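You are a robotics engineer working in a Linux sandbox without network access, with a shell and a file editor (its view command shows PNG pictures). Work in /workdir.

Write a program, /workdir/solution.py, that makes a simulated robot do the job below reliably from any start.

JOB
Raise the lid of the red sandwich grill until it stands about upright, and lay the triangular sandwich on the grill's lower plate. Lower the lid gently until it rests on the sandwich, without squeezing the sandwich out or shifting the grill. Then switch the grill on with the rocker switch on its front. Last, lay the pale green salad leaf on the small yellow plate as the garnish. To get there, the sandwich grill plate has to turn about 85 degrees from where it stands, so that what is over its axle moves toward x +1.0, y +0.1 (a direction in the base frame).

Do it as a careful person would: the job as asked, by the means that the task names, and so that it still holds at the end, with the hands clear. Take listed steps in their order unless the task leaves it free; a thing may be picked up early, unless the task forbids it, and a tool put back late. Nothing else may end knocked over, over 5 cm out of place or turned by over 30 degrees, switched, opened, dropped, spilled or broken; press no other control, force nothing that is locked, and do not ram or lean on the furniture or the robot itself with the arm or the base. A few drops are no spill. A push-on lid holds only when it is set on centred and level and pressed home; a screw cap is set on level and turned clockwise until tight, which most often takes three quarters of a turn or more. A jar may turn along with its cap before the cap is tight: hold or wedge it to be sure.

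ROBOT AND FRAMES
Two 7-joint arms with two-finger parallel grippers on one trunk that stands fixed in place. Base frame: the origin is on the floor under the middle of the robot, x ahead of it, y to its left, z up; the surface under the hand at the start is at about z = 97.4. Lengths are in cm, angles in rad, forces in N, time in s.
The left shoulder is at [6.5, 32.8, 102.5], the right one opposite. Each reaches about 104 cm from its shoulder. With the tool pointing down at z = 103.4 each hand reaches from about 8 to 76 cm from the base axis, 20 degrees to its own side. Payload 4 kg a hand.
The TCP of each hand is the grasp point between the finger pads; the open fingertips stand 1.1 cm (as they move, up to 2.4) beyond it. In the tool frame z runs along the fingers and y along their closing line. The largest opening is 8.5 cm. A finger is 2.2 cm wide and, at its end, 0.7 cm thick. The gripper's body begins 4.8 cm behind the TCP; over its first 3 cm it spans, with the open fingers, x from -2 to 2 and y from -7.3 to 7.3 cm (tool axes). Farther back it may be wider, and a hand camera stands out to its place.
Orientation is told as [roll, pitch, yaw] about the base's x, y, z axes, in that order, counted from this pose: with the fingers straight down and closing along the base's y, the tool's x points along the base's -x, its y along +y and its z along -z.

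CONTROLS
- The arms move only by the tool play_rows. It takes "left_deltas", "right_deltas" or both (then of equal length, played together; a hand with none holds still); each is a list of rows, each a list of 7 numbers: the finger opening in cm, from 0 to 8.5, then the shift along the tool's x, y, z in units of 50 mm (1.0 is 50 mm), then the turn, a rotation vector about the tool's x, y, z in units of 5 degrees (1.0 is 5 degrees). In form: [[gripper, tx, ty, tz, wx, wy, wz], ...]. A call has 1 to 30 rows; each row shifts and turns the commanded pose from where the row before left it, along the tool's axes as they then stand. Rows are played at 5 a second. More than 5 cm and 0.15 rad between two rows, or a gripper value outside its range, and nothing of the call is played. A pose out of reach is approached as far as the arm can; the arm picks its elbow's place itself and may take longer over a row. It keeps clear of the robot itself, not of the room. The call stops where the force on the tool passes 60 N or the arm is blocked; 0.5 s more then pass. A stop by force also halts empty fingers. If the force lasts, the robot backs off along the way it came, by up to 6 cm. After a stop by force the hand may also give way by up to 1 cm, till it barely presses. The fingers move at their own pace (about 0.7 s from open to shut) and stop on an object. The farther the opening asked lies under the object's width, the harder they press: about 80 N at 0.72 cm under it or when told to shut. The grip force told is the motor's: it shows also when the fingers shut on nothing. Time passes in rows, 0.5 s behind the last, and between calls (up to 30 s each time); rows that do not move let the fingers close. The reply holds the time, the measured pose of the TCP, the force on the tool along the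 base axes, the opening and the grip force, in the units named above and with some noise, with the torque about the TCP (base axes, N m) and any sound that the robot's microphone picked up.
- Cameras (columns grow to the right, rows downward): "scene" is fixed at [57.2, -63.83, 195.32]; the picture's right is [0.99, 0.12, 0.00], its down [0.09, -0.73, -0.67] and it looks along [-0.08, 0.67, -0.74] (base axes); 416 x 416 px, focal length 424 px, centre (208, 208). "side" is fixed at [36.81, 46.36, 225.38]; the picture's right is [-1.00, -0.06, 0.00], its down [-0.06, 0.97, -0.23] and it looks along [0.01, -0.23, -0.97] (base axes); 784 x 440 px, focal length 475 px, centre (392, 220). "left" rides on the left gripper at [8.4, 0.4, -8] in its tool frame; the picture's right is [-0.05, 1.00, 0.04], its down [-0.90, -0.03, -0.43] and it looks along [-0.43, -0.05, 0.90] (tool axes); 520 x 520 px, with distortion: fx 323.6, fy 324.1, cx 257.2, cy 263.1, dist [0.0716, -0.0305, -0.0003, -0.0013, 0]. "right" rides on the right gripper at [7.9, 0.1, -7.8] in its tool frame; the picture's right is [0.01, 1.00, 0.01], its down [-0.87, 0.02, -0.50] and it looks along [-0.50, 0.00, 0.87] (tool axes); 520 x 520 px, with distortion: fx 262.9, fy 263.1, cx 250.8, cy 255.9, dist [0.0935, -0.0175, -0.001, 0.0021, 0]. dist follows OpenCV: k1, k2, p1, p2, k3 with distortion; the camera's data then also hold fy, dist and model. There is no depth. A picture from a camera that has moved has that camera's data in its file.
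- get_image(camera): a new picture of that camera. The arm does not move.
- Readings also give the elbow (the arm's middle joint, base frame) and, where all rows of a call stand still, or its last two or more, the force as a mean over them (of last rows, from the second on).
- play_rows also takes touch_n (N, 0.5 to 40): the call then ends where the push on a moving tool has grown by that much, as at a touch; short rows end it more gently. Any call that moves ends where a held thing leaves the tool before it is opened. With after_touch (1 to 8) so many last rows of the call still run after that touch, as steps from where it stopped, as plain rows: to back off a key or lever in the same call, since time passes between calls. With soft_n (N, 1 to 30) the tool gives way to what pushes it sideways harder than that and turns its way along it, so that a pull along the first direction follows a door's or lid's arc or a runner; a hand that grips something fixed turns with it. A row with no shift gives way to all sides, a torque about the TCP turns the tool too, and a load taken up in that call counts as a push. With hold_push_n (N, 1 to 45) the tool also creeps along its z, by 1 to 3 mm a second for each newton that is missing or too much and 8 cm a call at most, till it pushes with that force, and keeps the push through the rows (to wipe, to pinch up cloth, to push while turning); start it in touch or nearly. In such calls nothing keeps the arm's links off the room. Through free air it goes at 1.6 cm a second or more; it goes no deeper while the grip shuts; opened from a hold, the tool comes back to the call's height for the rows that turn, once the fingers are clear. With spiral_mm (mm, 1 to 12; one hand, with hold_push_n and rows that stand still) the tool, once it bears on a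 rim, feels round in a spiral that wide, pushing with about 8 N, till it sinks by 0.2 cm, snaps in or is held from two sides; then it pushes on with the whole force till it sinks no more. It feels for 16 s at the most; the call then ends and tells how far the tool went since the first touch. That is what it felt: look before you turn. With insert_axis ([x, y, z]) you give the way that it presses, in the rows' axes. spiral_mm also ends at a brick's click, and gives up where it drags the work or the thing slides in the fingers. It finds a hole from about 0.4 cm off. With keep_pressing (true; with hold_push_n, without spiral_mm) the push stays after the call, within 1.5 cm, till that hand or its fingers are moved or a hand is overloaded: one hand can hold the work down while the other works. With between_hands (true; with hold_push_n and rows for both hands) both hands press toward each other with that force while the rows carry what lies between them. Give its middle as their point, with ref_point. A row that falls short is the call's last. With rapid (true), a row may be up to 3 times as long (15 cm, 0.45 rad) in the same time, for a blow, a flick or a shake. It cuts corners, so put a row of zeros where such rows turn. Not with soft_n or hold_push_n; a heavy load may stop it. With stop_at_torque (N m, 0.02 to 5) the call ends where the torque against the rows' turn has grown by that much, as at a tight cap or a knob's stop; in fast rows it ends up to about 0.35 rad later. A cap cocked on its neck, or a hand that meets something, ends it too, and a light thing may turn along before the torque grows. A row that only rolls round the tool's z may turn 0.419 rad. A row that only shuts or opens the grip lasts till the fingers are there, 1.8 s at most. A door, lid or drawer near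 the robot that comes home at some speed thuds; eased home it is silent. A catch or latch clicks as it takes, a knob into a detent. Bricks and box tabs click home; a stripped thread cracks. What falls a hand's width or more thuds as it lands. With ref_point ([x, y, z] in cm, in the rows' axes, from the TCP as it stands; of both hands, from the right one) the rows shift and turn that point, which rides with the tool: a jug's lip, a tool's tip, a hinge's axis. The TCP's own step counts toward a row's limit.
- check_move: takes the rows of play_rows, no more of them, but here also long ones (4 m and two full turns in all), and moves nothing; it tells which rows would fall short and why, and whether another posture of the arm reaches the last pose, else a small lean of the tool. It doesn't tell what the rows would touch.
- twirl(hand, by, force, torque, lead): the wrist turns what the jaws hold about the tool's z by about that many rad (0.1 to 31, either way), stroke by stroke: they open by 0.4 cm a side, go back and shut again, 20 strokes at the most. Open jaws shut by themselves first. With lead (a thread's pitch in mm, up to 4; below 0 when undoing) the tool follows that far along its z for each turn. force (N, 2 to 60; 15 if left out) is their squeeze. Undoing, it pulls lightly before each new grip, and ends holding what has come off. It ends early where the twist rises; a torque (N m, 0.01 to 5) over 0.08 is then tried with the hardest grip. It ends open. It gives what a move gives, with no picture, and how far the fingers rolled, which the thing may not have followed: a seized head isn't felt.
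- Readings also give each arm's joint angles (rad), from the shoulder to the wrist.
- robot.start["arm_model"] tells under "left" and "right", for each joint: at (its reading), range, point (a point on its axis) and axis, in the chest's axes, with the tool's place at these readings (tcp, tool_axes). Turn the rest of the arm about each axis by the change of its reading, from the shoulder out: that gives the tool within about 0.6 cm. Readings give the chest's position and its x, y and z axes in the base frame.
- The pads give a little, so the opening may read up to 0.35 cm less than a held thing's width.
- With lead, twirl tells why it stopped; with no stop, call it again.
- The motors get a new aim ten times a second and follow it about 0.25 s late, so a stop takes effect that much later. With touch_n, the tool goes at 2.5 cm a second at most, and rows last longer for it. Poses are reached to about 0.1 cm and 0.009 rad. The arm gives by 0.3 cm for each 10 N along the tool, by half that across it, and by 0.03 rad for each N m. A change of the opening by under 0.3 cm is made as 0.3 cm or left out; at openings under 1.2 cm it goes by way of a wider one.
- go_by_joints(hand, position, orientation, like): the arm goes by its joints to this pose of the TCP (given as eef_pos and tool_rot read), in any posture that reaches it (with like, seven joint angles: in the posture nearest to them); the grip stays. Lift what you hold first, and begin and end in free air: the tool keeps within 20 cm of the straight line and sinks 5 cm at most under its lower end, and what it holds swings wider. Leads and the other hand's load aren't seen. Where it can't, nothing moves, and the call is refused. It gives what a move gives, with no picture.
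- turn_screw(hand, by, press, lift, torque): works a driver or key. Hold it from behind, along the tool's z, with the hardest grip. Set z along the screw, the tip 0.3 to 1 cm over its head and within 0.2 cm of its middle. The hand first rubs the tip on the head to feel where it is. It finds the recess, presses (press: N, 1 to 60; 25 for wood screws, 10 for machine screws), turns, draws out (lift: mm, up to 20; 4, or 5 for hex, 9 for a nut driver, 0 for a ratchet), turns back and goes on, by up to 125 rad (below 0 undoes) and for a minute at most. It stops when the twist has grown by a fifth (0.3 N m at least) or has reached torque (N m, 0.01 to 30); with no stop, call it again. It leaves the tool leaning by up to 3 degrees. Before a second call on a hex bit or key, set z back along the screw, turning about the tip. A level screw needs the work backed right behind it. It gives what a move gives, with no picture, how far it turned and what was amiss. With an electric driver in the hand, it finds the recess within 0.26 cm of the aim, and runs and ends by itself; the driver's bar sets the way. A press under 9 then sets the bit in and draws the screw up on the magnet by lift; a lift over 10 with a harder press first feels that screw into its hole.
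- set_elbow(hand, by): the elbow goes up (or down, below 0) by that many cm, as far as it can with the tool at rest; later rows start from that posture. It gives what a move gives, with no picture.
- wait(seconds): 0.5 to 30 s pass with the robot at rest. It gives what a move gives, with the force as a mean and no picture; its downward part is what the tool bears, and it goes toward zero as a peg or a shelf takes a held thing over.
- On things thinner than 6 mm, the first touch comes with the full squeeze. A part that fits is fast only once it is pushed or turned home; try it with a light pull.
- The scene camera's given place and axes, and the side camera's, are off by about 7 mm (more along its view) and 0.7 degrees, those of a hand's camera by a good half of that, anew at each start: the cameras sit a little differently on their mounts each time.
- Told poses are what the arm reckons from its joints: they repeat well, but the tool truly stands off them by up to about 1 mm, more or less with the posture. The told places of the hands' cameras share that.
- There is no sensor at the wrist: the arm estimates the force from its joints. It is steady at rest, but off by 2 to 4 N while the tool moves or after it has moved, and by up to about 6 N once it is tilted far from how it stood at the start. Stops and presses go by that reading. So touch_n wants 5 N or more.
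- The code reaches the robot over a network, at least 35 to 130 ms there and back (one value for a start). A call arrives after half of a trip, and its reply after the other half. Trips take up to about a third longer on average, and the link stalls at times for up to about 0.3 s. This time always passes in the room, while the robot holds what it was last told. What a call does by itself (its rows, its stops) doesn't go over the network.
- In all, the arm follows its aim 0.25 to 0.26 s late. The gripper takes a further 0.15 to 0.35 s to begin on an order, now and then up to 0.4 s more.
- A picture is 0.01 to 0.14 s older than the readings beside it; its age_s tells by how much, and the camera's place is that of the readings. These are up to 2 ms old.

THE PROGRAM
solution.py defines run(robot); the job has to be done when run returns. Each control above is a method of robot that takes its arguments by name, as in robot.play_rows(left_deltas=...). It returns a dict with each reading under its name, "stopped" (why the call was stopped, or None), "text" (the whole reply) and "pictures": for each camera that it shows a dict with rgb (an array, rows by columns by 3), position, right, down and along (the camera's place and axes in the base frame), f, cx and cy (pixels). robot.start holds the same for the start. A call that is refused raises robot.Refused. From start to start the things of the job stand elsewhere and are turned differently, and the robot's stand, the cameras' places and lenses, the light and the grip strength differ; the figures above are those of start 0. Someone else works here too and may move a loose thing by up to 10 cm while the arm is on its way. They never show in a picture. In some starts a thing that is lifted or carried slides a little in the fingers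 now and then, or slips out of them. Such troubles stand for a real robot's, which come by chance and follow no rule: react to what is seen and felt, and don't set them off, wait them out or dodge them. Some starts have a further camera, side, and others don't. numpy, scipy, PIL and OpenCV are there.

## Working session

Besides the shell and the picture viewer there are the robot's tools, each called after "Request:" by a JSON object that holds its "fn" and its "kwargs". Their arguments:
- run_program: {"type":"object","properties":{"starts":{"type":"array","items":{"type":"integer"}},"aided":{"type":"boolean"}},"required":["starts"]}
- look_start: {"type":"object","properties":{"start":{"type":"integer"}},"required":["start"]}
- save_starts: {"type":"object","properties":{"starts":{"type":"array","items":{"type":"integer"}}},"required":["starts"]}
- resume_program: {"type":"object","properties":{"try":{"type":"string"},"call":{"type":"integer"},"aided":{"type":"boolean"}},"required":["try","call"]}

Start 0 reads:
time: 0.0
left_eef_pos: [37.37, 33.55, 112.9]
left_tool_rot: [0.0, 0.0, 0.0]
left_force: [0.0, 0.0, 0.0]
left_moment: [0.0, 0.0, 0.0]
left_width: 8.51
left_gripper_force: 0.0
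left_joint angles: [1.904, -0.581, 1.162, 1.62, 0.538, 1.749, 2.435]
left_elbow: [14.21, 54.0, 137.99]
right_eef_pos: [37.35, -33.54, 112.97]
right_tool_rot: [-0.002, -0.003, -0.002]
right_force: [0.0, 0.0, 0.0]
right_moment: [0.0, 0.0, 0.0]
right_width: 8.51
right_gripper_force: 0.0
right_joint angles: [2.039, -0.731, 1.045, 1.618, 0.654, 1.874, 2.236]
right_elbow: [19.2, -57.3, 134.2]
chest position: [0.0, 0.01, 102.48]
chest axes: [[1.0, 0.0, 0.0], [0.0, 1.0, 0.0], [0.0, 0.0, 1.0]]
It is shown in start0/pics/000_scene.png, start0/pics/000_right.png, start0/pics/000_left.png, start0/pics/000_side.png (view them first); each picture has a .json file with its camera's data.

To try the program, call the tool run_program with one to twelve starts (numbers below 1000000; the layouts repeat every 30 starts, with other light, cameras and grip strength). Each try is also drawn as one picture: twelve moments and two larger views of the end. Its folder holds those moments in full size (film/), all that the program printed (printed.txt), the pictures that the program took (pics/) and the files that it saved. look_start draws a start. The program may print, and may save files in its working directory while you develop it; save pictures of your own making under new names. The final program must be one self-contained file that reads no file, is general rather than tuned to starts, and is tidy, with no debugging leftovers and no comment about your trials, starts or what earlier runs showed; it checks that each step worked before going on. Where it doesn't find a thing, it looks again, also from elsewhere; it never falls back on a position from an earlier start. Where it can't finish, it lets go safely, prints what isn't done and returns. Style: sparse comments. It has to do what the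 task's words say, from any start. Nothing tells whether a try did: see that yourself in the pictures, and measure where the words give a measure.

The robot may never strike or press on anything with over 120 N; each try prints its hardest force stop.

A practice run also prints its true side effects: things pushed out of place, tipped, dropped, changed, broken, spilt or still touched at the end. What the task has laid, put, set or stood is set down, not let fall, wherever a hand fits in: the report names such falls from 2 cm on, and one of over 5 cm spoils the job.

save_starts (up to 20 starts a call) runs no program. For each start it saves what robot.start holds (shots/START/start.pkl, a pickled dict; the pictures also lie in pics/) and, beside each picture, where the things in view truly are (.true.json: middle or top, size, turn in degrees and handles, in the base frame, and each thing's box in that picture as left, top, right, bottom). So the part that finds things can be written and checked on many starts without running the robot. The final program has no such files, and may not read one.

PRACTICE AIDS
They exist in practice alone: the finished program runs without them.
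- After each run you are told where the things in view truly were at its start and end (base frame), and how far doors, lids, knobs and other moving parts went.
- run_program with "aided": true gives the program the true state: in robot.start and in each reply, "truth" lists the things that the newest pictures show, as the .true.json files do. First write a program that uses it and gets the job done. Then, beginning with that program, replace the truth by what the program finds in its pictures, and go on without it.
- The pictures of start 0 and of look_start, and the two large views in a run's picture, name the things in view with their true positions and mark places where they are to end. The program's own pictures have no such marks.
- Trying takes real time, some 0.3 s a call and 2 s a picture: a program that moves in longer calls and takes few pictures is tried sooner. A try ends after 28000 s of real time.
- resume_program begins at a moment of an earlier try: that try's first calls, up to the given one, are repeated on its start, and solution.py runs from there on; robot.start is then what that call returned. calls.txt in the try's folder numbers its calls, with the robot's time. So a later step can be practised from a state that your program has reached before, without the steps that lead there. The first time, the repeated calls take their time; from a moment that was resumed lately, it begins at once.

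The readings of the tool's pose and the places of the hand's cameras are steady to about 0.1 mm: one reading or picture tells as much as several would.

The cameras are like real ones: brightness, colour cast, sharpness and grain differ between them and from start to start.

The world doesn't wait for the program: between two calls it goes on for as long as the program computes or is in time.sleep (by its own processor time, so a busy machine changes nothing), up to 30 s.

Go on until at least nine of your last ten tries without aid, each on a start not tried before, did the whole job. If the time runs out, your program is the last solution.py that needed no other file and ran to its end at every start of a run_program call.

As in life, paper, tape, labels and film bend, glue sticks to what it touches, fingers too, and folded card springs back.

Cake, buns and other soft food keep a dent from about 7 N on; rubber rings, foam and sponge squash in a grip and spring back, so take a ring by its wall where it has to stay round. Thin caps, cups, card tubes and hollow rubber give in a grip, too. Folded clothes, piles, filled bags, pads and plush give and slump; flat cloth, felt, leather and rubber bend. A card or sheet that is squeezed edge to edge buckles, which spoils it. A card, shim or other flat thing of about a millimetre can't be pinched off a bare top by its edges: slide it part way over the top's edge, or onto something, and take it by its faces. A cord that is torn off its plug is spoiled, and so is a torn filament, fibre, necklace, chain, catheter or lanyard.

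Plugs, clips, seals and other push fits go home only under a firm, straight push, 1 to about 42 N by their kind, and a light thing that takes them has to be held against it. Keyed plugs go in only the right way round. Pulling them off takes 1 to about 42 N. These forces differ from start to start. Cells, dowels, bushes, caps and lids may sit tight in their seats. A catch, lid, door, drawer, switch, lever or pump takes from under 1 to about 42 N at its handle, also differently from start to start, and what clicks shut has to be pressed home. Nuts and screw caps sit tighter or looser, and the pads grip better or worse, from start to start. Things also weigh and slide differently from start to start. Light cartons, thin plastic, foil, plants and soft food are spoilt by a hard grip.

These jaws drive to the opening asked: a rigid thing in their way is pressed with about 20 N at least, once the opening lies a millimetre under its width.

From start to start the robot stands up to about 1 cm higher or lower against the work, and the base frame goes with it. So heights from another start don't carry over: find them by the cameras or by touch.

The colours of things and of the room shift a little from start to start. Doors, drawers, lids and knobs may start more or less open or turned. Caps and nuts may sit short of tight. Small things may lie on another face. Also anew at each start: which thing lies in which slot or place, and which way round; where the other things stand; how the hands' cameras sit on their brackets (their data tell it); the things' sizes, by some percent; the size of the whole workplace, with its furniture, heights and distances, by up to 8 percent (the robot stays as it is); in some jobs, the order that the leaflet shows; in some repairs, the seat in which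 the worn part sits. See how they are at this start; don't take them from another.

```bash
cd /workdir; ls -laR . | head -50; for f in start0/pics/*.json; do echo $f; cat $f; echo; done; nproc; free -g; python3 -c "import cv2, scipy, numpy; print(cv2.__version__, scipy.__version__, numpy.__version__)"; pip list 2>/dev/null
```

```text
.:
total 16
drwxr-xr-x  4 agent agent 4096 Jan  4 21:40 .
drwxr-xr-x 22 root  root  4096 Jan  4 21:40 ..
drwxr-xr-x  2 agent agent 4096 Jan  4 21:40 pics
drwxr-xr-x  3 agent agent 4096 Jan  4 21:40 start0

./pics:
total 8
drwxr-xr-x 2 agent agent 4096 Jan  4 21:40 .
drwxr-xr-x 4 agent agent 4096 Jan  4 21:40 ..

./start0:
total 12
drwxr-xr-x 3 agent agent 4096 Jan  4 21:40 .
drwxr-xr-x 4 agent agent 4096 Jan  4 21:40 ..
drwxr-xr-x 2 agent agent 4096 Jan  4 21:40 pics

./start0/pics:
total 1464
drwxr-xr-x 2 agent agent   4096 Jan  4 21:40 .
drwxr-xr-x 3 agent agent   4096 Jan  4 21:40 ..
-rw-r--r-- 1 agent agent    276 Jan  1  1970 000_left.json
-rw-r--r-- 1 agent agent 382163 Jan  1  1970 000_left.png
-rw-r--r-- 1 agent agent    275 Jan  1  1970 000_right.json
-rw-r--r-- 1 agent agent 305726 Jan  1  1970 000_right.png
-rw-r--r-- 1 agent agent    192 Jan  1  1970 000_scene.json
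-rw-r--r-- 1 agent agent 284247 Jan  1  1970 000_scene.png
-rw-r--r-- 1 agent agent    197 Jan  1  1970 000_side.json
-rw-r--r-- 1 agent agent 495372 Jan  1  1970 000_side.png
start0/pics/000_left.json
{"position": [28.81, 34.1, 120.87], "right": [0.0464, 0.9982, -0.0376], "down": [0.9038, -0.026, 0.4272], "along": [0.4254, -0.0538, -0.9034], "f": 323.6, "cx": 257.2, "cy": 263.1, "fy": 324.1, "dist": [0.0716, -0.0305, -0.0003, -0.0013, 0], "model": "radial", "age_s": 0.042}
start0/pics/000_right.json
{"position": [29.36, -33.49, 120.85], "right": [-0.0123, 0.9999, -0.0095], "down": [0.8654, 0.0154, 0.5009], "along": [0.501, -0.002, -0.8655], "f": 262.9, "cx": 250.8, "cy": 255.9, "fy": 263.1, "dist": [0.0935, -0.0175, -0.001, 0.0021, 0], "model": "radial", "age_s": 0.057}
start0/pics/000_scene.json
{"position": [57.2, -63.83, 195.32], "right": [0.993, 0.1177, 0.0], "down": [0.087, -0.7336, -0.674], "along": [-0.0793, 0.6693, -0.7388], "f": 423.9, "cx": 208.0, "cy": 208.0, "age_s": 0.085}
start0/pics/000_side.json
{"position": [36.81, 46.36, 225.38], "right": [-0.9981, -0.0624, 0.0], "down": [-0.0607, 0.9717, -0.2283], "along": [0.0142, -0.2278, -0.9736], "f": 474.9, "cx": 392.0, "cy": 220.0, "age_s": 0.057}
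2
               total        used        free      shared  buff/cache   available
Mem:               3           0           3           0           0           3
Swap:              0           0           0
4.12.0 1.16.1 2.3.5
```

View /workdir/start0/pics/000_scene.png

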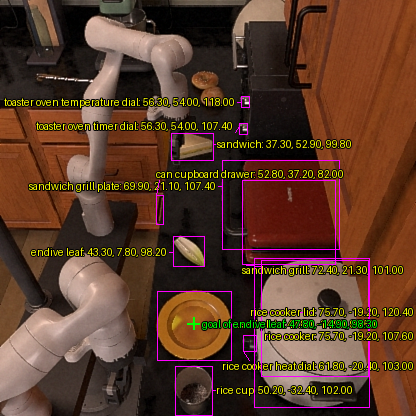

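View /workdir/start0/pics/000_side.png

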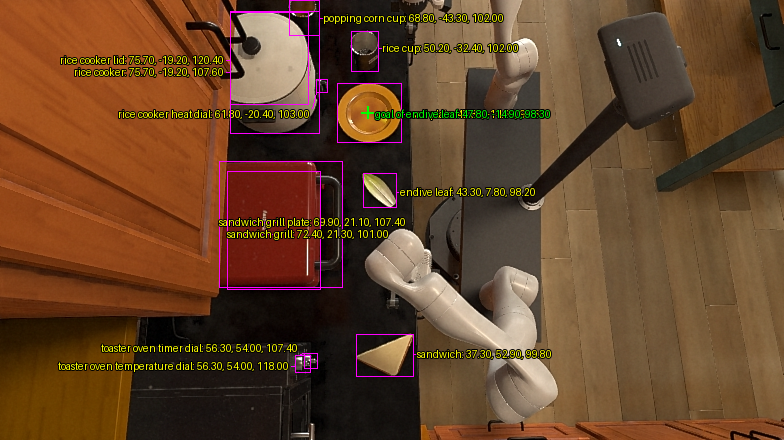

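View /workdir/start0/pics/000_left.png

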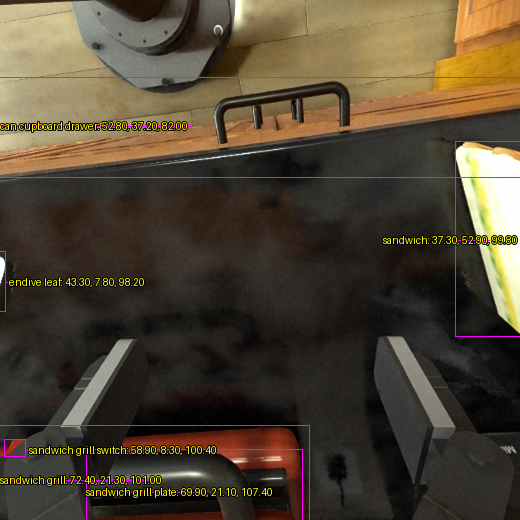

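View /workdir/start0/pics/000_right.png

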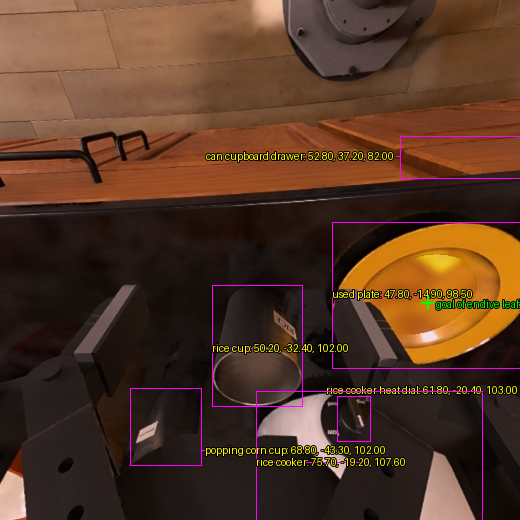

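Request:
{"fn": "save_starts", "kwargs": {"starts": [0,1,2,3,4,5,6,7,8,9,10,11,12,13,14,15,16,17,18,19]}}

```text
shots/0: start.pkl, pics/000_scene.true.json, pics/000_right.true.json, pics/000_left.true.json, pics/000_side.true.json
shots/1: start.pkl, pics/000_scene.true.json, pics/000_right.true.json, pics/000_left.true.json, pics/000_side.true.json
shots/2: start.pkl, pics/000_scene.true.json, pics/000_right.true.json, pics/000_left.true.json, pics/000_side.true.json
shots/3: start.pkl, pics/000_scene.true.json, pics/000_right.true.json, pics/000_left.true.json, pics/000_side.true.json
shots/4: start.pkl, pics/000_scene.true.json, pics/000_right.true.json, pics/000_left.true.json, pics/000_side.true.json
shots/5: start.pkl, pics/000_scene.true.json, pics/000_right.true.json, pics/000_left.true.json, pics/000_side.true.json
shots/6: start.pkl, pics/000_scene.true.json, pics/000_right.true.json, pics/000_left.true.json, pics/000_side.true.json
shots/7: start.pkl, pics/000_scene.true.json, pics/000_right.true.json, pics/000_left.true.json, pics/000_side.true.json
shots/8: start.pkl, pics/000_scene.true.json, pics/000_right.true.json, pics/000_left.true.json, pics/000_side.true.json
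shots/9: start.pkl, pics/000_scene.true.json, pics/000_right.true.json, pics/000_left.true.json, pics/000_side.true.json
shots/10: start.pkl, pics/000_scene.true.json, pics/000_right.true.json, pics/000_left.true.json, pics/000_side.true.json
shots/11: start.pkl, pics/000_scene.true.json, pics/000_right.true.json, pics/000_left.true.json, pics/000_side.true.json
shots/12: start.pkl, pics/000_scene.true.json, pics/000_right.true.json, pics/000_left.true.json, pics/000_side.true.json
shots/13: start.pkl, pics/000_scene.true.json, pics/000_right.true.json, pics/000_left.true.json, pics/000_side.true.json
shots/14: start.pkl, pics/000_scene.true.json, pics/000_right.true.json, pics/000_left.true.json, pics/000_side.true.json
shots/15: start.pkl, pics/000_scene.true.json, pics/000_right.true.json, pics/000_left.true.json, pics/000_side.true.json
shots/16: start.pkl, pics/000_scene.true.json, pics/000_right.true.json, pics/000_left.true.json, pics/000_side.true.json
shots/17: start.pkl, pics/000_scene.true.json, pics/000_right.true.json, pics/000_left.true.json, pics/000_side.true.json
shots/18: start.pkl, pics/000_scene.true.json, pics/000_right.true.json, pics/000_left.true.json, pics/000_side.true.json
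shots/19: start.pkl, pics/000_scene.true.json, pics/000_right.true.json, pics/000_left.true.json, pics/000_side.true.json
```

```bash
cd /workdir; ls -R shots/0; cat shots/0/pics/000_scene.true.json; echo; cat shots/0/pics/000_left.true.json; echo; python3 -c "
import pickle
d=pickle.load(open('shots/0/start.pkl','rb'))
for k,v in d.items():
    if k=='pictures':
        for c,p in v.items(): print(c,{a:(b.shape if a=='rgb' else b) for a,b in p.items()})
    else: print(k,':',v)
"; python3 --version; python3 -c "import torch"; python3 -c "import sklearn"; python3 -c "import matplotlib"; which gcc g++
```

```text
shots/0:
pics
start.pkl

shots/0/pics:
000_left.json
000_left.png
000_left.true.json
000_right.json
000_right.png
000_right.true.json
000_scene.json
000_scene.png
000_scene.true.json
000_side.json
000_side.png
000_side.true.json
{"time_s": 0.0, "things": [{"name": "sandwich grill plate", "centre": [69.9, 21.1, 107.4], "handles": [[52.9, 19.5, 106.5]], "moves": "turns", "axis": [-0.09, 1.0, 0.0], "pivot": [84.9, 22.4, 105.0], "now": -0.0, "shut_open": [0.0, 100.0], "box": [222, 160, 339, 249]}, {"name": "sandwich", "centre": [37.3, 52.9, 99.8], "size": [14.9, 7.7, 4.8], "yaw": 25.0, "tilt": 0, "foot_top_z": [97.4, 102.2], "box": [171, 133, 213, 160]}, {"name": "sandwich grill switch", "centre": [58.9, 8.3, 100.4], "handles": [[58.6, 8.3, 99.7]], "moves": "turns", "axis": [0.09, -1.0, 0.0], "pivot": [59.0, 8.3, 100.4], "now": -7.0, "shut_open": [-7.0, 7.0]}, {"name": "endive leaf", "centre": [43.3, 7.8, 98.2], "size": [4.7, 12.5, 1.7], "yaw": -133.0, "tilt": 0, "foot_top_z": [97.1, 99.2], "box": [173, 236, 204, 266]}, {"name": "used plate", "centre": [47.8, -14.9, 98.5], "size": [18.4, 18.4, 2.1], "yaw": -123.0, "tilt": 0, "foot_top_z": [97.4, 99.5], "box": [157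, 291, 231, 360]}, {"name": "rice cup", "centre": [50.2, -32.4, 102.0], "size": [7.7, 7.5, 9.1], "yaw": -136.0, "tilt": 0, "foot_top_z": [97.4, 106.5], "box": [175, 366, 212, 415]}, {"name": "toaster oven temperature dial", "centre": [56.3, 54.0, 118.0], "handles": [[56.4, 54.0, 118.0]], "moves": "turns", "axis": [1.0, 0.09, 0.0], "pivot": [57.4, 54.1, 118.0], "now": 0.0, "shut_open": [0.0, 270.0], "box": [241, 96, 249, 107]}, {"name": "toaster oven timer dial", "centre": [56.3, 54.0, 107.4], "handles": [[56.4, 54.0, 107.4]], "moves": "turns", "axis": [1.0, 0.09, 0.0], "pivot": [57.4, 54.1, 107.4], "now": 0.0, "shut_open": [0.0, 270.0], "box": [239, 123, 247, 134]}, {"name": "rice cooker heat dial", "centre": [61.8, -20.4, 103.0], "handles": [[62.0, -20.4, 103.0]], "moves": "turns", "axis": [-1.0, -0.09, 0.0], "pivot": [62.9, -20.3, 103.0], "now": 210.0, "shut_open": [210.0, 0.0], "box": [243, 335, 256, 351]}, {"name": "can cupboard drawer", "centre": [52.8, 37.2, 82.0], "handles": [[28.3, 35.0, 84.3]], "moves": "slides", "axis": [-1.0, -0.09, 0.0], "now": 0.0, "shut_open": [0.0, 43.6], "box": [156, 195, 163, 224]}, {"name": "popping corn cup", "centre": [68.8, -43.3, 102.0], "size": [7.7, 7.5, 9.1], "yaw": -52.0, "tilt": 0, "foot_top_z": [97.4, 106.5]}, {"name": "sandwich grill", "centre": [72.4, 21.3, 101.0], "size": [32.0, 28.1, 7.2], "yaw": -85.0, "tilt": 0, "foot_top_z": [97.4, 104.6], "box": [242, 180, 335, 264]}, {"name": "rice cooker lid", "centre": [75.7, -19.2, 120.4], "size": [25.6, 25.2, 6.7], "yaw": -85.0, "tilt": 0, "foot_top_z": [117.0, 123.8], "handles": [[75.7, -19.2, 122.9]], "box": [261, 260, 368, 376]}, {"name": "rice cooker", "centre": [75.7, -19.2, 107.6], "size": [32.0, 25.2, 20.3], "yaw": -85.0, "tilt": 0, "foot_top_z": [97.4, 117.7], "handles": [[77.0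, -34.1, 113.7], [74.4, -4.3, 113.7]], "box": [254, 258, 369, 407]}]}
{"time_s": 0.0, "things": [{"name": "sandwich grill plate", "centre": [69.9, 21.1, 107.4], "handles": [[52.9, 19.5, 106.5]], "moves": "turns", "axis": [-0.09, 1.0, 0.0], "pivot": [84.9, 22.4, 105.0], "now": -0.0, "shut_open": [0.0, 100.0], "box": [86, 449, 302, 532]}, {"name": "sandwich", "centre": [37.3, 52.9, 99.8], "size": [14.9, 7.7, 4.8], "yaw": 25.0, "tilt": 0, "foot_top_z": [97.4, 102.2], "box": [455, 141, 524, 336]}, {"name": "sandwich grill switch", "centre": [58.9, 8.3, 100.4], "handles": [[58.6, 8.3, 99.7]], "moves": "turns", "axis": [0.09, -1.0, 0.0], "pivot": [59.0, 8.3, 100.4], "now": -7.0, "shut_open": [-7.0, 7.0], "box": [4, 439, 25, 456]}, {"name": "endive leaf", "centre": [43.3, 7.8, 98.2], "size": [4.7, 12.5, 1.7], "yaw": -133.0, "tilt": 0, "foot_top_z": [97.1, 99.2], "box": [-10, 251, 5, 311]}, {"name": "used plate", "centre": [47.8, -14.9, 98.5], "size": [18.4, 18.4, 2.1], "yaw": -123.0, "tilt": 0, "foot_top_z": [97.4, 99.5]}, {"name": "rice cup", "centre": [50.2, -32.4, 102.0], "size": [7.7, 7.5, 9.1], "yaw": -136.0, "tilt": 0, "foot_top_z": [97.4, 106.5]}, {"name": "toaster oven temperature dial", "centre": [56.3, 54.0, 118.0], "handles": [[56.4, 54.0, 118.0]], "moves": "turns", "axis": [1.0, 0.09, 0.0], "pivot": [57.4, 54.1, 118.0], "now": 0.0, "shut_open": [0.0, 270.0]}, {"name": "toaster oven timer dial", "centre": [56.3, 54.0, 107.4], "handles": [[56.4, 54.0, 107.4]], "moves": "turns", "axis": [1.0, 0.09, 0.0], "pivot": [57.4, 54.1, 107.4], "now": 0.0, "shut_open": [0.0, 270.0]}, {"name": "rice cooker heat dial", "centre": [61.8, -20.4, 103.0], "handles": [[62.0, -20.4, 103.0]], "moves": "turns", "axis": [-1.0, -0.09, 0.0], "pivot": [62.9, -20.3, 103.0], "now": 210.0, "shut_open":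 [210.0, 0.0]}, {"name": "can cupboard drawer", "centre": [52.8, 37.2, 82.0], "handles": [[28.3, 35.0, 84.3]], "moves": "slides", "axis": [-1.0, -0.09, 0.0], "now": 0.0, "shut_open": [0.0, 43.6], "box": [-12, 77, 525, 177]}, {"name": "popping corn cup", "centre": [68.8, -43.3, 102.0], "size": [7.7, 7.5, 9.1], "yaw": -52.0, "tilt": 0, "foot_top_z": [97.4, 106.5]}, {"name": "sandwich grill", "centre": [72.4, 21.3, 101.0], "size": [32.0, 28.1, 7.2], "yaw": -85.0, "tilt": 0, "foot_top_z": [97.4, 104.6], "box": [-12, 425, 309, 532]}, {"name": "rice cooker lid", "centre": [75.7, -19.2, 120.4], "size": [25.6, 25.2, 6.7], "yaw": -85.0, "tilt": 0, "foot_top_z": [117.0, 123.8], "handles": [[75.7, -19.2, 122.9]]}, {"name": "rice cooker", "centre": [75.7, -19.2, 107.6], "size": [32.0, 25.2, 20.3], "yaw": -85.0, "tilt": 0, "foot_top_z": [97.4, 117.7], "handles": [[77.0, -34.1, 113.7], [74.4, -4.3, 113.7]]}]}
stopped : None
text : time: 0.0
left_eef_pos: [37.37, 33.55, 112.9]
left_tool_rot: [0.0, 0.0, 0.0]
left_force: [0.0, 0.0, 0.0]
left_moment: [0.0, 0.0, 0.0]
left_width: 8.51
left_gripper_force: 0.0
left_joint angles: [1.904, -0.581, 1.162, 1.62, 0.538, 1.749, 2.435]
left_elbow: [14.21, 54.0, 137.99]
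right_eef_pos: [37.35, -33.54, 112.97]
right_tool_rot: [-0.002, -0.003, -0.002]
right_force: [0.0, 0.0, 0.0]
right_moment: [0.0, 0.0, 0.0]
right_width: 8.51
right_gripper_force: 0.0
right_joint angles: [2.039, -0.731, 1.045, 1.618, 0.654, 1.874, 2.236]
right_elbow: [19.2, -57.3, 134.2]
chest position: [0.0, 0.01, 102.48]
chest axes: [[1.0, 0.0, 0.0], [0.0, 1.0, 0.0], [0.0, 0.0, 1.0]]
time : 0.0
left_eef_pos : [37.37, 33.55, 112.9]
left_tool_rot : [0.0, 0.0, 0.0]
left_force : [0.0, 0.0, 0.0]
left_moment : [0.0, 0.0, 0.0]
left_width : 8.51
left_gripper_force : 0.0
left_joint angles : [1.904, -0.581, 1.162, 1.62, 0.538, 1.749, 2.435]
left_elbow : [14.21, 54.0, 137.99]
right_eef_pos : [37.35, -33.54, 112.97]
right_tool_rot : [-0.002, -0.003, -0.002]
right_force : [0.0, 0.0, 0.0]
right_moment : [0.0, 0.0, 0.0]
right_width : 8.51
right_gripper_force : 0.0
right_joint angles : [2.039, -0.731, 1.045, 1.618, 0.654, 1.874, 2.236]
right_elbow : [19.2, -57.3, 134.2]
chest position : [0.0, 0.01, 102.48]
chest axes : [[1.0, 0.0, 0.0], [0.0, 1.0, 0.0], [0.0, 0.0, 1.0]]
scene {'position': array([ 57.2 , -63.83, 195.32]), 'right': array([0.993 , 0.1177, 0.    ]), 'down': array([ 0.087 , -0.7336, -0.674 ]), 'along': array([-0.0793,  0.6693, -0.7388]), 'f': 423.9, 'cx': 208.0, 'cy': 208.0, 'age_s': 0.085, 'rgb': (416, 416, 3)}
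right {'position': array([ 29.36, -33.49, 120.85]), 'right': array([-0.0123,  0.9999, -0.0095]), 'down': array([0.8654, 0.0154, 0.5009]), 'along': array([ 0.501 , -0.002 , -0.8655]), 'f': 262.9, 'cx': 250.8, 'cy': 255.9, 'fy': 263.1, 'dist': array([ 0.0935, -0.0175, -0.001 ,  0.0021,  0.    ]), 'model': 'radial', 'age_s': 0.057, 'rgb': (520, 520, 3)}
left {'position': array([ 28.81,  34.1 , 120.87]), 'right': array([ 0.0464,  0.9982, -0.0376]), 'down': array([ 0.9038, -0.026 ,  0.4272]), 'along': array([ 0.4254, -0.0538, -0.9034]), 'f': 323.6, 'cx': 257.2, 'cy': 263.1, 'fy': 324.1, 'dist': array([ 0.0716, -0.0305, -0.0003, -0.0013,  0.    ]), 'model': 'radial', 'age_s': 0.042, 'rgb': (520, 520, 3)}
side {'position': array([ 36.81,  46.36, 225.38]), 'right': array([-0.9981, -0.0624,  0.    ]), 'down': array([-0.0607,  0.9717, -0.2283]), 'along': array([ 0.0142, -0.2278, -0.9736]), 'f': 474.9, 'cx': 392.0, 'cy': 220.0, 'age_s': 0.057, 'rgb': (440, 784, 3)}
arm_model : {'left': {'at': [1.90346, -0.5805, 1.16152, 1.62001, 0.53686, 1.74812, 2.43456], 'range': [[-3.05433, 3.05433], [-2.19911, 2.19911], [-3.05433, 3.05433], [0.03491, 2.53073], [-3.05433, 3.05433], [-2.04204, 2.04204], [-3.05433, 3.05433]], 'point': [[6.0, 33.0, -12.84], [6.51, 32.82, 0.0], [10.88, 43.52, 17.59], [14.25, 54.05, 35.5], [29.45, 40.35, 39.51], [37.37, 33.57, 41.38], [37.37, 33.56, 24.63]], 'axis': [[0.0, 0.0, -1.0], [0.9452, -0.3265, 0.0], [0.1791, 0.5184, 0.8362], [0.6266, 0.5951, -0.5032], [0.7488, -0.6388, 0.1768], [0.649, 0.7608, 0.0003], [0.0004, 0.0, -1.0]], 'slides': [False, False, False, False, False, False, False], 'tcp': [37.38, 33.56, 10.43], 'tool_axes': [[-1.0, -0.0007, -0.0004], [-0.0007, 1.0, 0.0], [0.0004, 0.0, -1.0]]}, 'right': {'at': [2.03837, -0.73129, 1.04563, 1.61827, 0.65432,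 1.87413, 2.23489], 'range': [[-3.05433, 3.05433], [-2.19911, 2.19911], [-3.05433, 3.05433], [0.03491, 2.53073], [-3.05433, 3.05433], [-2.04204, 2.04204], [-3.05433, 3.05433]], 'point': [[6.0, -33.0, -12.84], [6.48, -32.76, 0.0], [13.38, -45.01, 15.66], [19.24, -57.33, 31.68], [31.05, -41.47, 38.29], [37.28, -33.51, 41.46], [37.32, -33.53, 24.71]], 'axis': [[0.0, 0.0, 1.0], [-0.8927, -0.4507, 0.0], [-0.301, 0.5962, -0.7443], [-0.7378, 0.3489, 0.5778], [-0.5892, -0.7505, -0.2992], [-0.7859, 0.6184, -0.0036], [-0.0031, 0.0018, 1.0]], 'slides': [False, False, False, False, False, False, False], 'tcp': [37.36, -33.55, 10.51], 'tool_axes': [[-1.0, 0.0025, -0.0031], [0.0025, 1.0, -0.0018], [0.0031, -0.0018, -1.0]]}}
Python 3.13.15Traceback (most recent call last):
  File "<string>", line 1, in <module>
    import torch
ModuleNotFoundError: No module named 'torch'
Traceback (most recent call last):
  File "<string>", line 1, in <module>
    import sklearn
ModuleNotFoundError: No module named 'sklearn'
Traceback (most recent call last):
  File "<string>", line 1, in <module>
    import matplotlib
ModuleNotFoundError: No module named 'matplotlib'
which: no gcc in (/usr/local/sbin:/usr/local/bin:/usr/sbin:/usr/bin:/sbin:/bin)
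which: no g++ in (/usr/local/sbin:/usr/local/bin:/usr/sbin:/usr/bin:/sbin:/bin)
```

Request:
{"fn": "save_starts", "kwargs": {"starts": [20,21,22,23,24,25,26,27,28,29,30,31,32,33,34,35,36,37,38,39]}}

```text
shots/20: start.pkl, pics/000_scene.true.json, pics/000_right.true.json, pics/000_left.true.json, pics/000_side.true.json
shots/21: start.pkl, pics/000_scene.true.json, pics/000_right.true.json, pics/000_left.true.json, pics/000_side.true.json
shots/22: start.pkl, pics/000_scene.true.json, pics/000_right.true.json, pics/000_left.true.json, pics/000_side.true.json
shots/23: start.pkl, pics/000_scene.true.json, pics/000_right.true.json, pics/000_left.true.json, pics/000_side.true.json
shots/24: start.pkl, pics/000_scene.true.json, pics/000_right.true.json, pics/000_left.true.json, pics/000_side.true.json
shots/25: start.pkl, pics/000_scene.true.json, pics/000_right.true.json, pics/000_left.true.json, pics/000_side.true.json
shots/26: start.pkl, pics/000_scene.true.json, pics/000_right.true.json, pics/000_left.true.json, pics/000_side.true.json
shots/27: start.pkl, pics/000_scene.true.json, pics/000_right.true.json, pics/000_left.true.json, pics/000_side.true.json
shots/28: start.pkl, pics/000_scene.true.json, pics/000_right.true.json, pics/000_left.true.json, pics/000_side.true.json
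shots/29: start.pkl, pics/000_scene.true.json, pics/000_right.true.json, pics/000_left.true.json, pics/000_side.true.json
shots/30: start.pkl, pics/000_scene.true.json, pics/000_right.true.json, pics/000_left.true.json, pics/000_side.true.json
shots/31: start.pkl, pics/000_scene.true.json, pics/000_right.true.json, pics/000_left.true.json, pics/000_side.true.json
shots/32: start.pkl, pics/000_scene.true.json, pics/000_right.true.json, pics/000_left.true.json, pics/000_side.true.json
shots/33: start.pkl, pics/000_scene.true.json, pics/000_right.true.json, pics/000_left.true.json, pics/000_side.true.json
shots/34: start.pkl, pics/000_scene.true.json, pics/000_right.true.json, pics/000_left.true.json, pics/000_side.true.json
shots/35: start.pkl, pics/000_scene.true.json, pics/000_right.true.json, pics/000_left.true.json, pics/000_side.true.json
shots/36: start.pkl, pics/000_scene.true.json, pics/000_right.true.json, pics/000_left.true.json, pics/000_side.true.json
shots/37: start.pkl, pics/000_scene.true.json, pics/000_right.true.json, pics/000_left.true.json, pics/000_side.true.json
shots/38: start.pkl, pics/000_scene.true.json, pics/000_right.true.json, pics/000_left.true.json, pics/000_side.true.json
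shots/39: start.pkl, pics/000_scene.true.json, pics/000_right.true.json, pics/000_left.true.json, pics/000_side.true.json
```

```bash
cd /workdir; mkdir -p dev; cat > dev/common.py <<'E'
import pickle, json, glob, numpy as np, cv2
def load(s):
    return pickle.load(open(f'/workdir/shots/{s}/start.pkl','rb'))
def truth(s):
    T={}
    for f in glob.glob(f'/workdir/shots/{s}/pics/*.true.json'):
        for t in json.load(open(f))['things']: T[t['name']]=t
    return T
def sheet(imgs,cols,path,scale=1):
    h=max(i.shape[0] for i in imgs); w=max(i.shape[1] for i in imgs)
    rows=(len(imgs)+cols-1)//cols
    S=np.zeros((rows*h,cols*w,3),np.uint8)
    for k,i in enumerate(imgs):
        S[k//cols*h:k//cols*h+i.shape[0],k%cols*w:k%cols*w+i.shape[1]]=i
    if scale!=1: S=cv2.resize(S,None,fx=scale,fy=scale,interpolation=cv2.INTER_AREA if scale<1 else cv2.INTER_CUBIC)
    cv2.imwrite(path,S[:,:,::-1])
E
cd dev; python3 -c "
from common import *
for s in range(40):
    T=truth(s); d=load(s)
    g=T['sandwich grill']; l=T['sandwich grill plate']; sw=T.get('sandwich grill switch',{})
    print(s,list(d['pictures']),d['left_eef_pos'],d['right_eef_pos'])
    print('   grill',g['centre'],g['size'],g['yaw'],g['foot_top_z'],'h',l['handles'],'piv',l['pivot'],l['now'],l['shut_open'],'sw',sw.get('centre'),sw.get('handles'),sw.get('now'))
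    for n in ['sandwich','endive leaf','used plate']:
        t=T.get(n)
        print('   ',n,(t['centre'],t['size'],t['yaw'],t['tilt'],t['foot_top_z']) if t else None)
    print('   ',[n for n in T if n not in ['sandwich','endive leaf','used plate'] and 'grill' not in n and 'dial' not in n])
for k in range(0,36,12):
    ims=[]
    for s in range(k,k+12):
        im=load(s)['pictures']['scene']['rgb'].copy(); cv2.putText(im,str(s),(5,20),0,0.7,(0,255,255),2); ims.append(im)
    sheet(ims,4,f'/workdir/pics/scenes{k}.png')
"
```

```text
0 ['scene', 'right', 'left', 'side'] [37.37, 33.55, 112.9] [37.35, -33.54, 112.97]
   grill [72.4, 21.3, 101.0] [32.0, 28.1, 7.2] -85.0 [97.4, 104.6] h [[52.9, 19.5, 106.5]] piv [84.9, 22.4, 105.0] -0.0 [0.0, 100.0] sw [58.9, 8.3, 100.4] [[58.6, 8.3, 99.7]] -7.0
    sandwich ([37.3, 52.9, 99.8], [14.9, 7.7, 4.8], 25.0, 0, [97.4, 102.2])
    endive leaf ([43.3, 7.8, 98.2], [4.7, 12.5, 1.7], -133.0, 0, [97.1, 99.2])
    used plate ([47.8, -14.9, 98.5], [18.4, 18.4, 2.1], -123.0, 0, [97.4, 99.5])
    ['rice cup', 'can cupboard drawer', 'popping corn cup', 'rice cooker lid', 'rice cooker']
1 ['scene', 'right', 'left', 'side'] [37.36, 33.57, 112.95] [37.39, -33.51, 112.88]
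   grill [66.1, 11.9, 98.3] [31.3, 27.5, 7.0] -91.0 [94.8, 101.8] h [[46.9, 12.3, 103.7]] piv [78.3, 11.6, 102.2] -0.0 [0.0, 100.0] sw [51.5, 0.7, 97.7] [[51.3, 0.7, 96.9]] -7.0
    sandwich ([38.9, 21.6, 97.1], [14.5, 7.6, 4.7], -18.0, 0, [94.8, 99.5])
    endive leaf ([44.0, 8.2, 95.5], [4.6, 12.3, 1.7], 55.0, 0, [94.4, 96.5])
    used plate ([37.9, -14.9, 95.8], [18.1, 18.1, 2.0], -125.0, 0, [94.8, 96.8])
    ['rice cup', 'rice cooker lid', 'rice cooker', 'popping corn cup', 'can cupboard drawer', 'bread roll', 'toaster oven door']Traceback (most recent call last):
  File "<string>", line 5, in <module>
    g=T['sandwich grill']; l=T['sandwich grill plate']; sw=T.get('sandwich grill switch',{})
      ~^^^^^^^^^^^^^^^^^^
KeyError: 'sandwich grill'
```

View /workdir/pics/scenes0.png

```text
The path /workdir/pics/scenes0.png does not exist. Please provide a valid path.
```

```bash
cd /workdir/dev; python3 -c "
from common import *
for s in range(33):
    T=truth(s); d=load(s)
    g=T.get('sandwich grill',{}); l=T.get('sandwich grill plate',{}); sw=T.get('sandwich grill switch',{})
    print(s,len(d['pictures']),d['left_eef_pos'][2],'G',g.get('centre'),g.get('size'),g.get('yaw'),'h',l.get('handles'),'piv',l.get('pivot'),l.get('now'),'sw',sw.get('centre'),sw.get('now'))
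    o=''
    for n in ['sandwich','endive leaf','used plate']:
        t=T.get(n)
        o+=' %s %s'%(n[:3],(t['centre'],t['size'],t['yaw'],t['tilt']) if t else None)
    print('  ',o.replace(', ',','))
for k in range(0,36,12):
    ims=[]
    for s in range(k,k+12):
        im=load(s)['pictures']['scene']['rgb'].copy(); cv2.putText(im,str(s),(5,20),0,0.7,(0,255,255),2); ims.append(im)
    sheet(ims,4,f'/workdir/pics/scenes{k}.png')
"
```

```text
0 4 112.9 G [72.4, 21.3, 101.0] [32.0, 28.1, 7.2] -85.0 h [[52.9, 19.5, 106.5]] piv [84.9, 22.4, 105.0] -0.0 sw [58.9, 8.3, 100.4] -7.0
    san ([37.3,52.9,99.8],[14.9,7.7,4.8],25.0,0) end ([43.3,7.8,98.2],[4.7,12.5,1.7],-133.0,0) use ([47.8,-14.9,98.5],[18.4,18.4,2.1],-123.0,0)
1 4 112.95 G [66.1, 11.9, 98.3] [31.3, 27.5, 7.0] -91.0 h [[46.9, 12.3, 103.7]] piv [78.3, 11.6, 102.2] -0.0 sw [51.5, 0.7, 97.7] -7.0
    san ([38.9,21.6,97.1],[14.5,7.6,4.7],-18.0,0) end ([44.0,8.2,95.5],[4.6,12.3,1.7],55.0,0) use ([37.9,-14.9,95.8],[18.1,18.1,2.0],-125.0,0)
2 4 112.94 G None None None h [[53.8, 5.0, 94.7]] piv [82.1, 4.0, 93.4] -0.0 sw [57.8, -5.5, 89.3] -7.0
    san ([42.4,36.7,88.8],[13.1,6.8,4.2],106.0,0) end ([43.4,6.1,87.3],[4.3,11.5,1.5],95.0,0) use ([42.9,-18.6,87.6],[16.8,16.8,1.9],15.0,0)
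3 4 112.96 G [63.0, 19.7, 89.6] [28.4, 24.9, 6.4] -85.0 h [[45.7, 18.1, 94.4]] piv [74.0, 20.8, 93.1] -0.0 sw [51.0, 8.1, 89.0] -7.0
    san ([33.0,13.1,88.5],[13.2,6.9,4.3],-109.0,0) end ([36.4,2.4,87.0],[4.4,11.7,1.6],-81.0,0) use ([39.8,-14.1,87.4],[17.1,17.1,1.9],-98.0,0)
4 4 112.9 G [69.0, 10.1, 99.7] [31.8, 27.8, 7.1] -93.0 h [[49.6, 11.1, 105.2]] piv [81.4, 9.4, 103.7] -0.0 sw [53.9, -0.8, 99.1] -7.0
    san ([42.3,24.3,98.5],[14.7,7.7,4.8],-102.0,0) end ([38.0,-0.9,96.8],[4.6,12.4,1.7],-87.0,0) use ([37.5,-20.0,97.2],[18.2,18.2,2.1],3.0,0)
5 4 112.92 G None None None h [[50.2, 8.2, 93.4]] piv [78.3, 6.7, 92.1] -0.0 sw [54.0, -2.4, 88.0] -7.0
    san ([42.8,42.3,87.5],[13.0,6.8,4.2],141.0,0) end ([44.3,-0.2,86.0],[4.1,10.8,1.5],64.0,0) use ([41.1,-19.6,86.3],[15.8,15.8,1.8],65.0,0)
6 4 112.92 G [64.2, 13.6, 88.8] [28.2, 24.7, 6.3] -89.0 h [[46.9, 13.3, 93.7]] piv [75.2, 13.9, 92.4] -0.0 sw [51.5, 3.0, 88.3] -7.0
    san ([36.9,12.4,87.8],[13.1,6.8,4.2],152.0,0) end ([33.9,1.7,86.3],[4.0,10.6,1.4],121.0,0) use ([39.6,-17.6,86.6],[15.6,15.6,1.8],-32.0,0)
7 4 112.91 G None None None h [[51.0, 10.8, 93.2]] piv [79.3, 9.1, 91.8] -0.0 sw [54.8, 0.3, 87.8] -7.0
    san ([46.1,45.3,87.3],[13.1,6.8,4.2],-126.0,0) end ([46.3,11.6,85.8],[4.0,10.7,1.4],107.0,0) use ([39.7,-19.5,86.0],[15.7,15.7,1.8],-84.0,0)
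8 4 112.96 G [72.1, 18.3, 91.0] [28.9, 25.4, 6.5] -87.0 h [[54.5, 17.2, 96.0]] piv [83.4, 18.9, 94.7] -0.0 sw [59.6, 6.9, 90.5] -7.0
    san ([47.8,37.3,90.0],[13.4,7.0,4.3],86.0,0) end ([52.5,6.3,88.5],[4.4,11.8,1.6],-102.0,0) use ([47.5,-16.9,88.8],[17.2,17.2,1.9],-6.0,0)
9 4 112.99 G None None None h [[51.2, 6.5, 95.6]] piv [80.2, 5.1, 94.3] -0.0 sw [55.2, -4.3, 90.1] -7.0
    san ([50.5,41.1,89.6],[13.4,7.0,4.3],165.0,0) end ([37.3,-0.7,88.1],[4.1,10.9,1.5],-63.0,0) use ([39.7,-23.2,88.3],[16.0,16.0,1.8],-93.0,0)
10 4 112.88 G None None None h [[53.0, 7.5, 92.9]] piv [81.1, 8.0, 91.6] -0.0 sw [57.5, -2.7, 87.5] -7.0
    san ([52.9,34.7,87.0],[13.0,6.8,4.2],-123.0,0) end ([43.1,0.5,85.5],[3.9,10.5,1.4],-149.0,0) use ([42.9,-18.6,85.8],[15.3,15.3,1.7],55.0,0)
11 4 112.93 G [66.6, 16.0, 100.1] [31.6, 27.7, 7.1] -84.0 h [[47.4, 13.9, 105.5]] piv [78.9, 17.4, 104.1] -0.0 sw [53.6, 2.9, 99.5] -7.0
    san ([31.6,32.0,98.9],[14.7,7.6,4.7],11.0,0) end ([33.8,-0.5,97.2],[4.5,12.1,1.6],6.0,0) use ([43.4,-16.9,97.6],[17.7,17.7,2.0],-76.0,0)
12 4 112.99 G [66.8, 18.9, 91.6] [29.2, 25.6, 6.5] -87.0 h [[49.0, 17.8, 96.6]] piv [78.2, 19.5, 95.3] -0.0 sw [54.2, 7.4, 91.0] -7.0
    san ([44.6,38.6,90.5],[13.5,7.0,4.4],99.0,0) end ([39.4,16.4,89.0],[4.2,11.2,1.5],153.0,0) use ([42.5,-18.0,89.3],[16.5,16.5,1.9],-75.0,0)
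13 4 112.92 G None None None h [[50.9, 6.6, 103.1]] piv [82.0, 5.2, 101.7] -0.0 sw [55.2, -5.0, 97.2] -7.0
    san ([45.6,12.7,96.7],[14.4,7.5,4.7],67.0,0) end ([40.2,-3.4,95.0],[4.6,12.2,1.6],-89.0,0) use ([43.8,-25.0,95.3],[17.9,17.9,2.0],13.0,0)
14 4 112.89 G [64.7, 7.4, 98.9] [31.1, 27.2, 7.0] -90.0 h [[45.7, 7.5, 104.2]] piv [76.8, 7.3, 102.8] -0.0 sw [50.4, -3.9, 98.3] -7.0
    san ([44.4,33.7,97.7],[14.4,7.5,4.7],-109.0,0) end ([33.9,11.8,96.0],[4.3,11.5,1.5],-56.0,0) use ([38.3,-23.4,96.3],[16.9,16.9,1.9],-179.0,0)
15 4 112.94 G [66.2, 13.4, 99.7] [31.3, 27.5, 7.0] -83.0 h [[47.2, 11.1, 105.1]] piv [78.4, 14.9, 103.6] -0.0 sw [53.4, 0.3, 99.1] -7.0
    san ([32.6,41.7,98.5],[14.5,7.6,4.7],-106.0,0) end ([30.7,-0.1,96.9],[4.5,12.1,1.6],-16.0,0) use ([44.7,-19.3,97.2],[17.7,17.7,2.0],-151.0,0)
16 4 112.95 G [64.5, 9.3, 100.5] [31.9, 27.9, 7.1] -87.0 h [[45.0, 8.3, 106.0]] piv [76.9, 9.9, 104.5] -0.0 sw None None
    san ([38.3,38.2,99.3],[14.8,7.7,4.8],176.0,0) end ([36.7,-0.5,97.6],[4.6,12.2,1.6],-35.0,0) use ([35.6,-20.3,98.0],[17.9,17.9,2.0],2.0,0)
17 4 112.9 G [64.4, 14.8, 90.5] [28.8, 25.3, 6.5] -85.0 h [[46.8, 13.2, 95.5]] piv [75.6, 15.8, 94.2] -0.0 sw [52.2, 3.1, 90.0] -7.0
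    san ([36.5,45.6,89.5],[13.4,7.0,4.3],-20.0,0) end ([44.1,9.2,87.9],[4.0,10.7,1.4],28.0,0) use ([42.4,-15.1,88.2],[15.6,15.6,1.8],84.0,0)
18 4 112.93 G [65.3, 8.3, 98.4] [31.2, 27.3, 7.0] -93.0 h [[46.3, 9.2, 103.8]] piv [77.5, 7.7, 102.3] -0.0 sw [50.6, -2.5, 97.8] -7.0
    san ([47.1,40.0,97.2],[14.5,7.5,4.7],-158.0,0) end ([32.7,6.4,95.6],[4.4,11.7,1.6],-96.0,0) use ([35.7,-25.2,95.9],[17.1,17.1,1.9],-156.0,0)
19 4 112.9 G [68.0, 9.0, 99.6] [31.8, 27.9, 7.1] -90.0 h [[48.6, 9.1, 105.1]] piv [80.5, 9.0, 103.6] -0.0 sw [53.5, -2.6, 99.0] -7.0
    san ([37.4,38.6,98.4],[14.7,7.7,4.8],2.0,0) end ([45.1,-3.6,96.8],[4.9,13.1,1.8],132.0,0) use ([40.2,-27.6,97.1],[19.2,19.2,2.2],-164.0,0)
20 4 112.95 G [68.9, 11.2, 99.4] [31.3, 27.4, 7.0] -91.0 h [[49.8, 11.5, 104.8]] piv [81.2, 11.1, 103.3] -0.0 sw [54.5, -0.1, 98.8] -7.0
    san ([45.1,33.4,98.3],[14.5,7.6,4.7],69.0,0) end ([40.2,5.0,96.6],[4.4,11.8,1.6],-154.0,0) use ([38.9,-22.4,96.9],[17.4,17.4,2.0],-168.0,0)
21 4 112.91 G [68.8, 5.9, 99.6] [31.8, 27.9, 7.1] -90.0 h [[49.4, 5.9, 105.1]] piv [81.3, 5.8, 103.6] -0.0 sw [54.3, -5.7, 99.0] -7.0
    san ([40.1,11.9,98.4],[14.7,7.7,4.8],16.0,0) end ([39.6,-2.7,96.8],[4.7,12.6,1.7],-140.0,0) use ([40.3,-29.5,97.1],[18.5,18.5,2.1],19.0,0)
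22 4 112.95 G [63.6, 14.7, 92.8] [29.2, 25.6, 6.5] -90.0 h [[45.7, 14.6, 97.8]] piv [75.0, 14.8, 96.4] -0.0 sw [50.3, 3.9, 92.2] -7.0
    san ([31.5,44.5,91.7],[13.5,7.1,4.4],82.0,0) end ([33.7,10.3,90.1],[4.3,11.5,1.5],-111.0,0) use ([37.4,-12.4,90.4],[16.9,16.9,1.9],-16.0,0)
23 4 112.95 G [71.9, 21.3, 100.3] [31.6, 27.7, 7.1] -85.0 h [[52.7, 19.6, 105.7]] piv [84.2, 22.4, 104.3] -0.0 sw [58.6, 8.5, 99.7] -7.0
    san ([50.6,45.8,99.1],[14.6,7.6,4.7],76.0,0) end ([44.9,9.3,97.4],[4.4,11.9,1.6],-118.0,0) use ([44.4,-13.6,97.8],[17.4,17.4,2.0],-48.0,0)
24 4 112.92 G [65.4, 3.7, 98.4] [30.9, 27.1, 6.9] -97.0 h [[46.6, 5.8, 103.7]] piv [77.4, 2.3, 102.2] -0.0 sw [50.1, -6.0, 97.8] -7.0
    san ([42.8,29.2,97.2],[14.3,7.5,4.6],86.0,0) end ([44.3,-1.8,95.6],[4.7,12.6,1.7],-166.0,0) use ([34.9,-26.9,95.9],[18.5,18.5,2.1],-85.0,0)
25 4 112.91 G [73.8, 14.9, 100.4] [32.0, 28.1, 7.2] -87.0 h [[54.3, 13.8, 106.0]] piv [86.3, 15.7, 104.5] -0.0 sw None None
    san ([42.1,44.9,99.3],[14.8,7.7,4.8],157.0,0) end ([38.6,19.2,97.6],[4.6,12.4,1.7],-114.0,0) use ([51.5,-22.6,97.9],[18.2,18.2,2.1],-175.0,0)
26 4 112.94 G [67.5, 5.1, 100.2] [31.8, 27.9, 7.1] -92.0 h [[48.0, 5.7, 105.7]] piv [79.9, 4.8, 104.2] -0.0 sw [52.6, -6.1, 99.6] -7.0
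    san ([38.1,28.0,99.0],[14.8,7.7,4.8],-92.0,0) end ([40.7,1.9,97.4],[4.9,13.2,1.8],95.0,0) use ([36.4,-25.0,97.7],[19.3,19.3,2.2],-116.0,0)
27 4 112.92 G None None None h [[50.5, 6.8, 96.5]] piv [79.7, 6.5, 95.1] -0.0 sw [54.9, -3.9, 90.9] -7.0
    san ([37.8,7.4,90.4],[13.5,7.0,4.4],79.0,0) end ([41.2,-6.9,88.9],[4.3,11.5,1.6],-48.0,0) use ([40.4,-27.6,89.2],[16.9,16.9,1.9],-85.0,0)
28 4 112.89 G None None None h [[47.4, 5.6, 93.7]] piv [75.7, 4.2, 92.3] -0.0 sw [51.2, -5.0, 88.2] -7.0
    san ([43.9,21.0,87.7],[13.1,6.8,4.2],-19.0,0) end ([37.0,4.3,86.3],[4.4,11.7,1.6],29.0,0) use ([38.2,-22.6,86.6],[17.1,17.1,1.9],-134.0,0)
29 4 112.94 G None None None h [[54.7, 7.2, 108.9]] piv [87.1, 4.7, 107.4] -0.0 sw None None
    san ([47.0,32.6,102.1],[15.0,7.8,4.9],-26.0,0) end ([46.6,3.2,100.4],[4.9,13.0,1.7],38.0,0) use ([42.3,-21.6,100.8],[19.0,19.0,2.2],34.0,0)
30 4 112.94 G [72.4, 21.3, 101.0] [32.0, 28.1, 7.2] -85.0 h [[52.9, 19.5, 106.5]] piv [84.9, 22.4, 105.0] -0.0 sw None None
    san ([37.3,52.9,99.8],[14.9,7.7,4.8],25.0,0) end ([43.2,7.7,98.2],[4.7,12.5,1.7],-133.0,0) use ([47.8,-14.9,98.5],[18.4,18.4,2.1],-123.0,0)
31 4 112.94 G [66.1, 11.9, 98.3] [31.3, 27.5, 7.0] -91.0 h [[46.9, 12.3, 103.7]] piv [78.3, 11.6, 102.2] -0.0 sw [51.5, 0.7, 97.7] -7.0
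    san ([38.9,21.6,97.1],[14.5,7.6,4.7],-18.0,0) end ([44.1,8.3,95.5],[4.6,12.3,1.7],55.0,0) use ([37.9,-14.9,95.8],[18.1,18.1,2.0],-125.0,0)
32 4 112.95 G None None None h [[53.8, 5.0, 94.7]] piv [82.1, 4.0, 93.4] -0.0 sw [57.8, -5.5, 89.3] -7.0
    san ([42.4,36.7,88.8],[13.1,6.8,4.2],106.0,0) end ([43.4,6.1,87.3],[4.3,11.5,1.5],95.0,0) use ([42.9,-18.6,87.6],[16.8,16.8,1.9],15.0,0)
```

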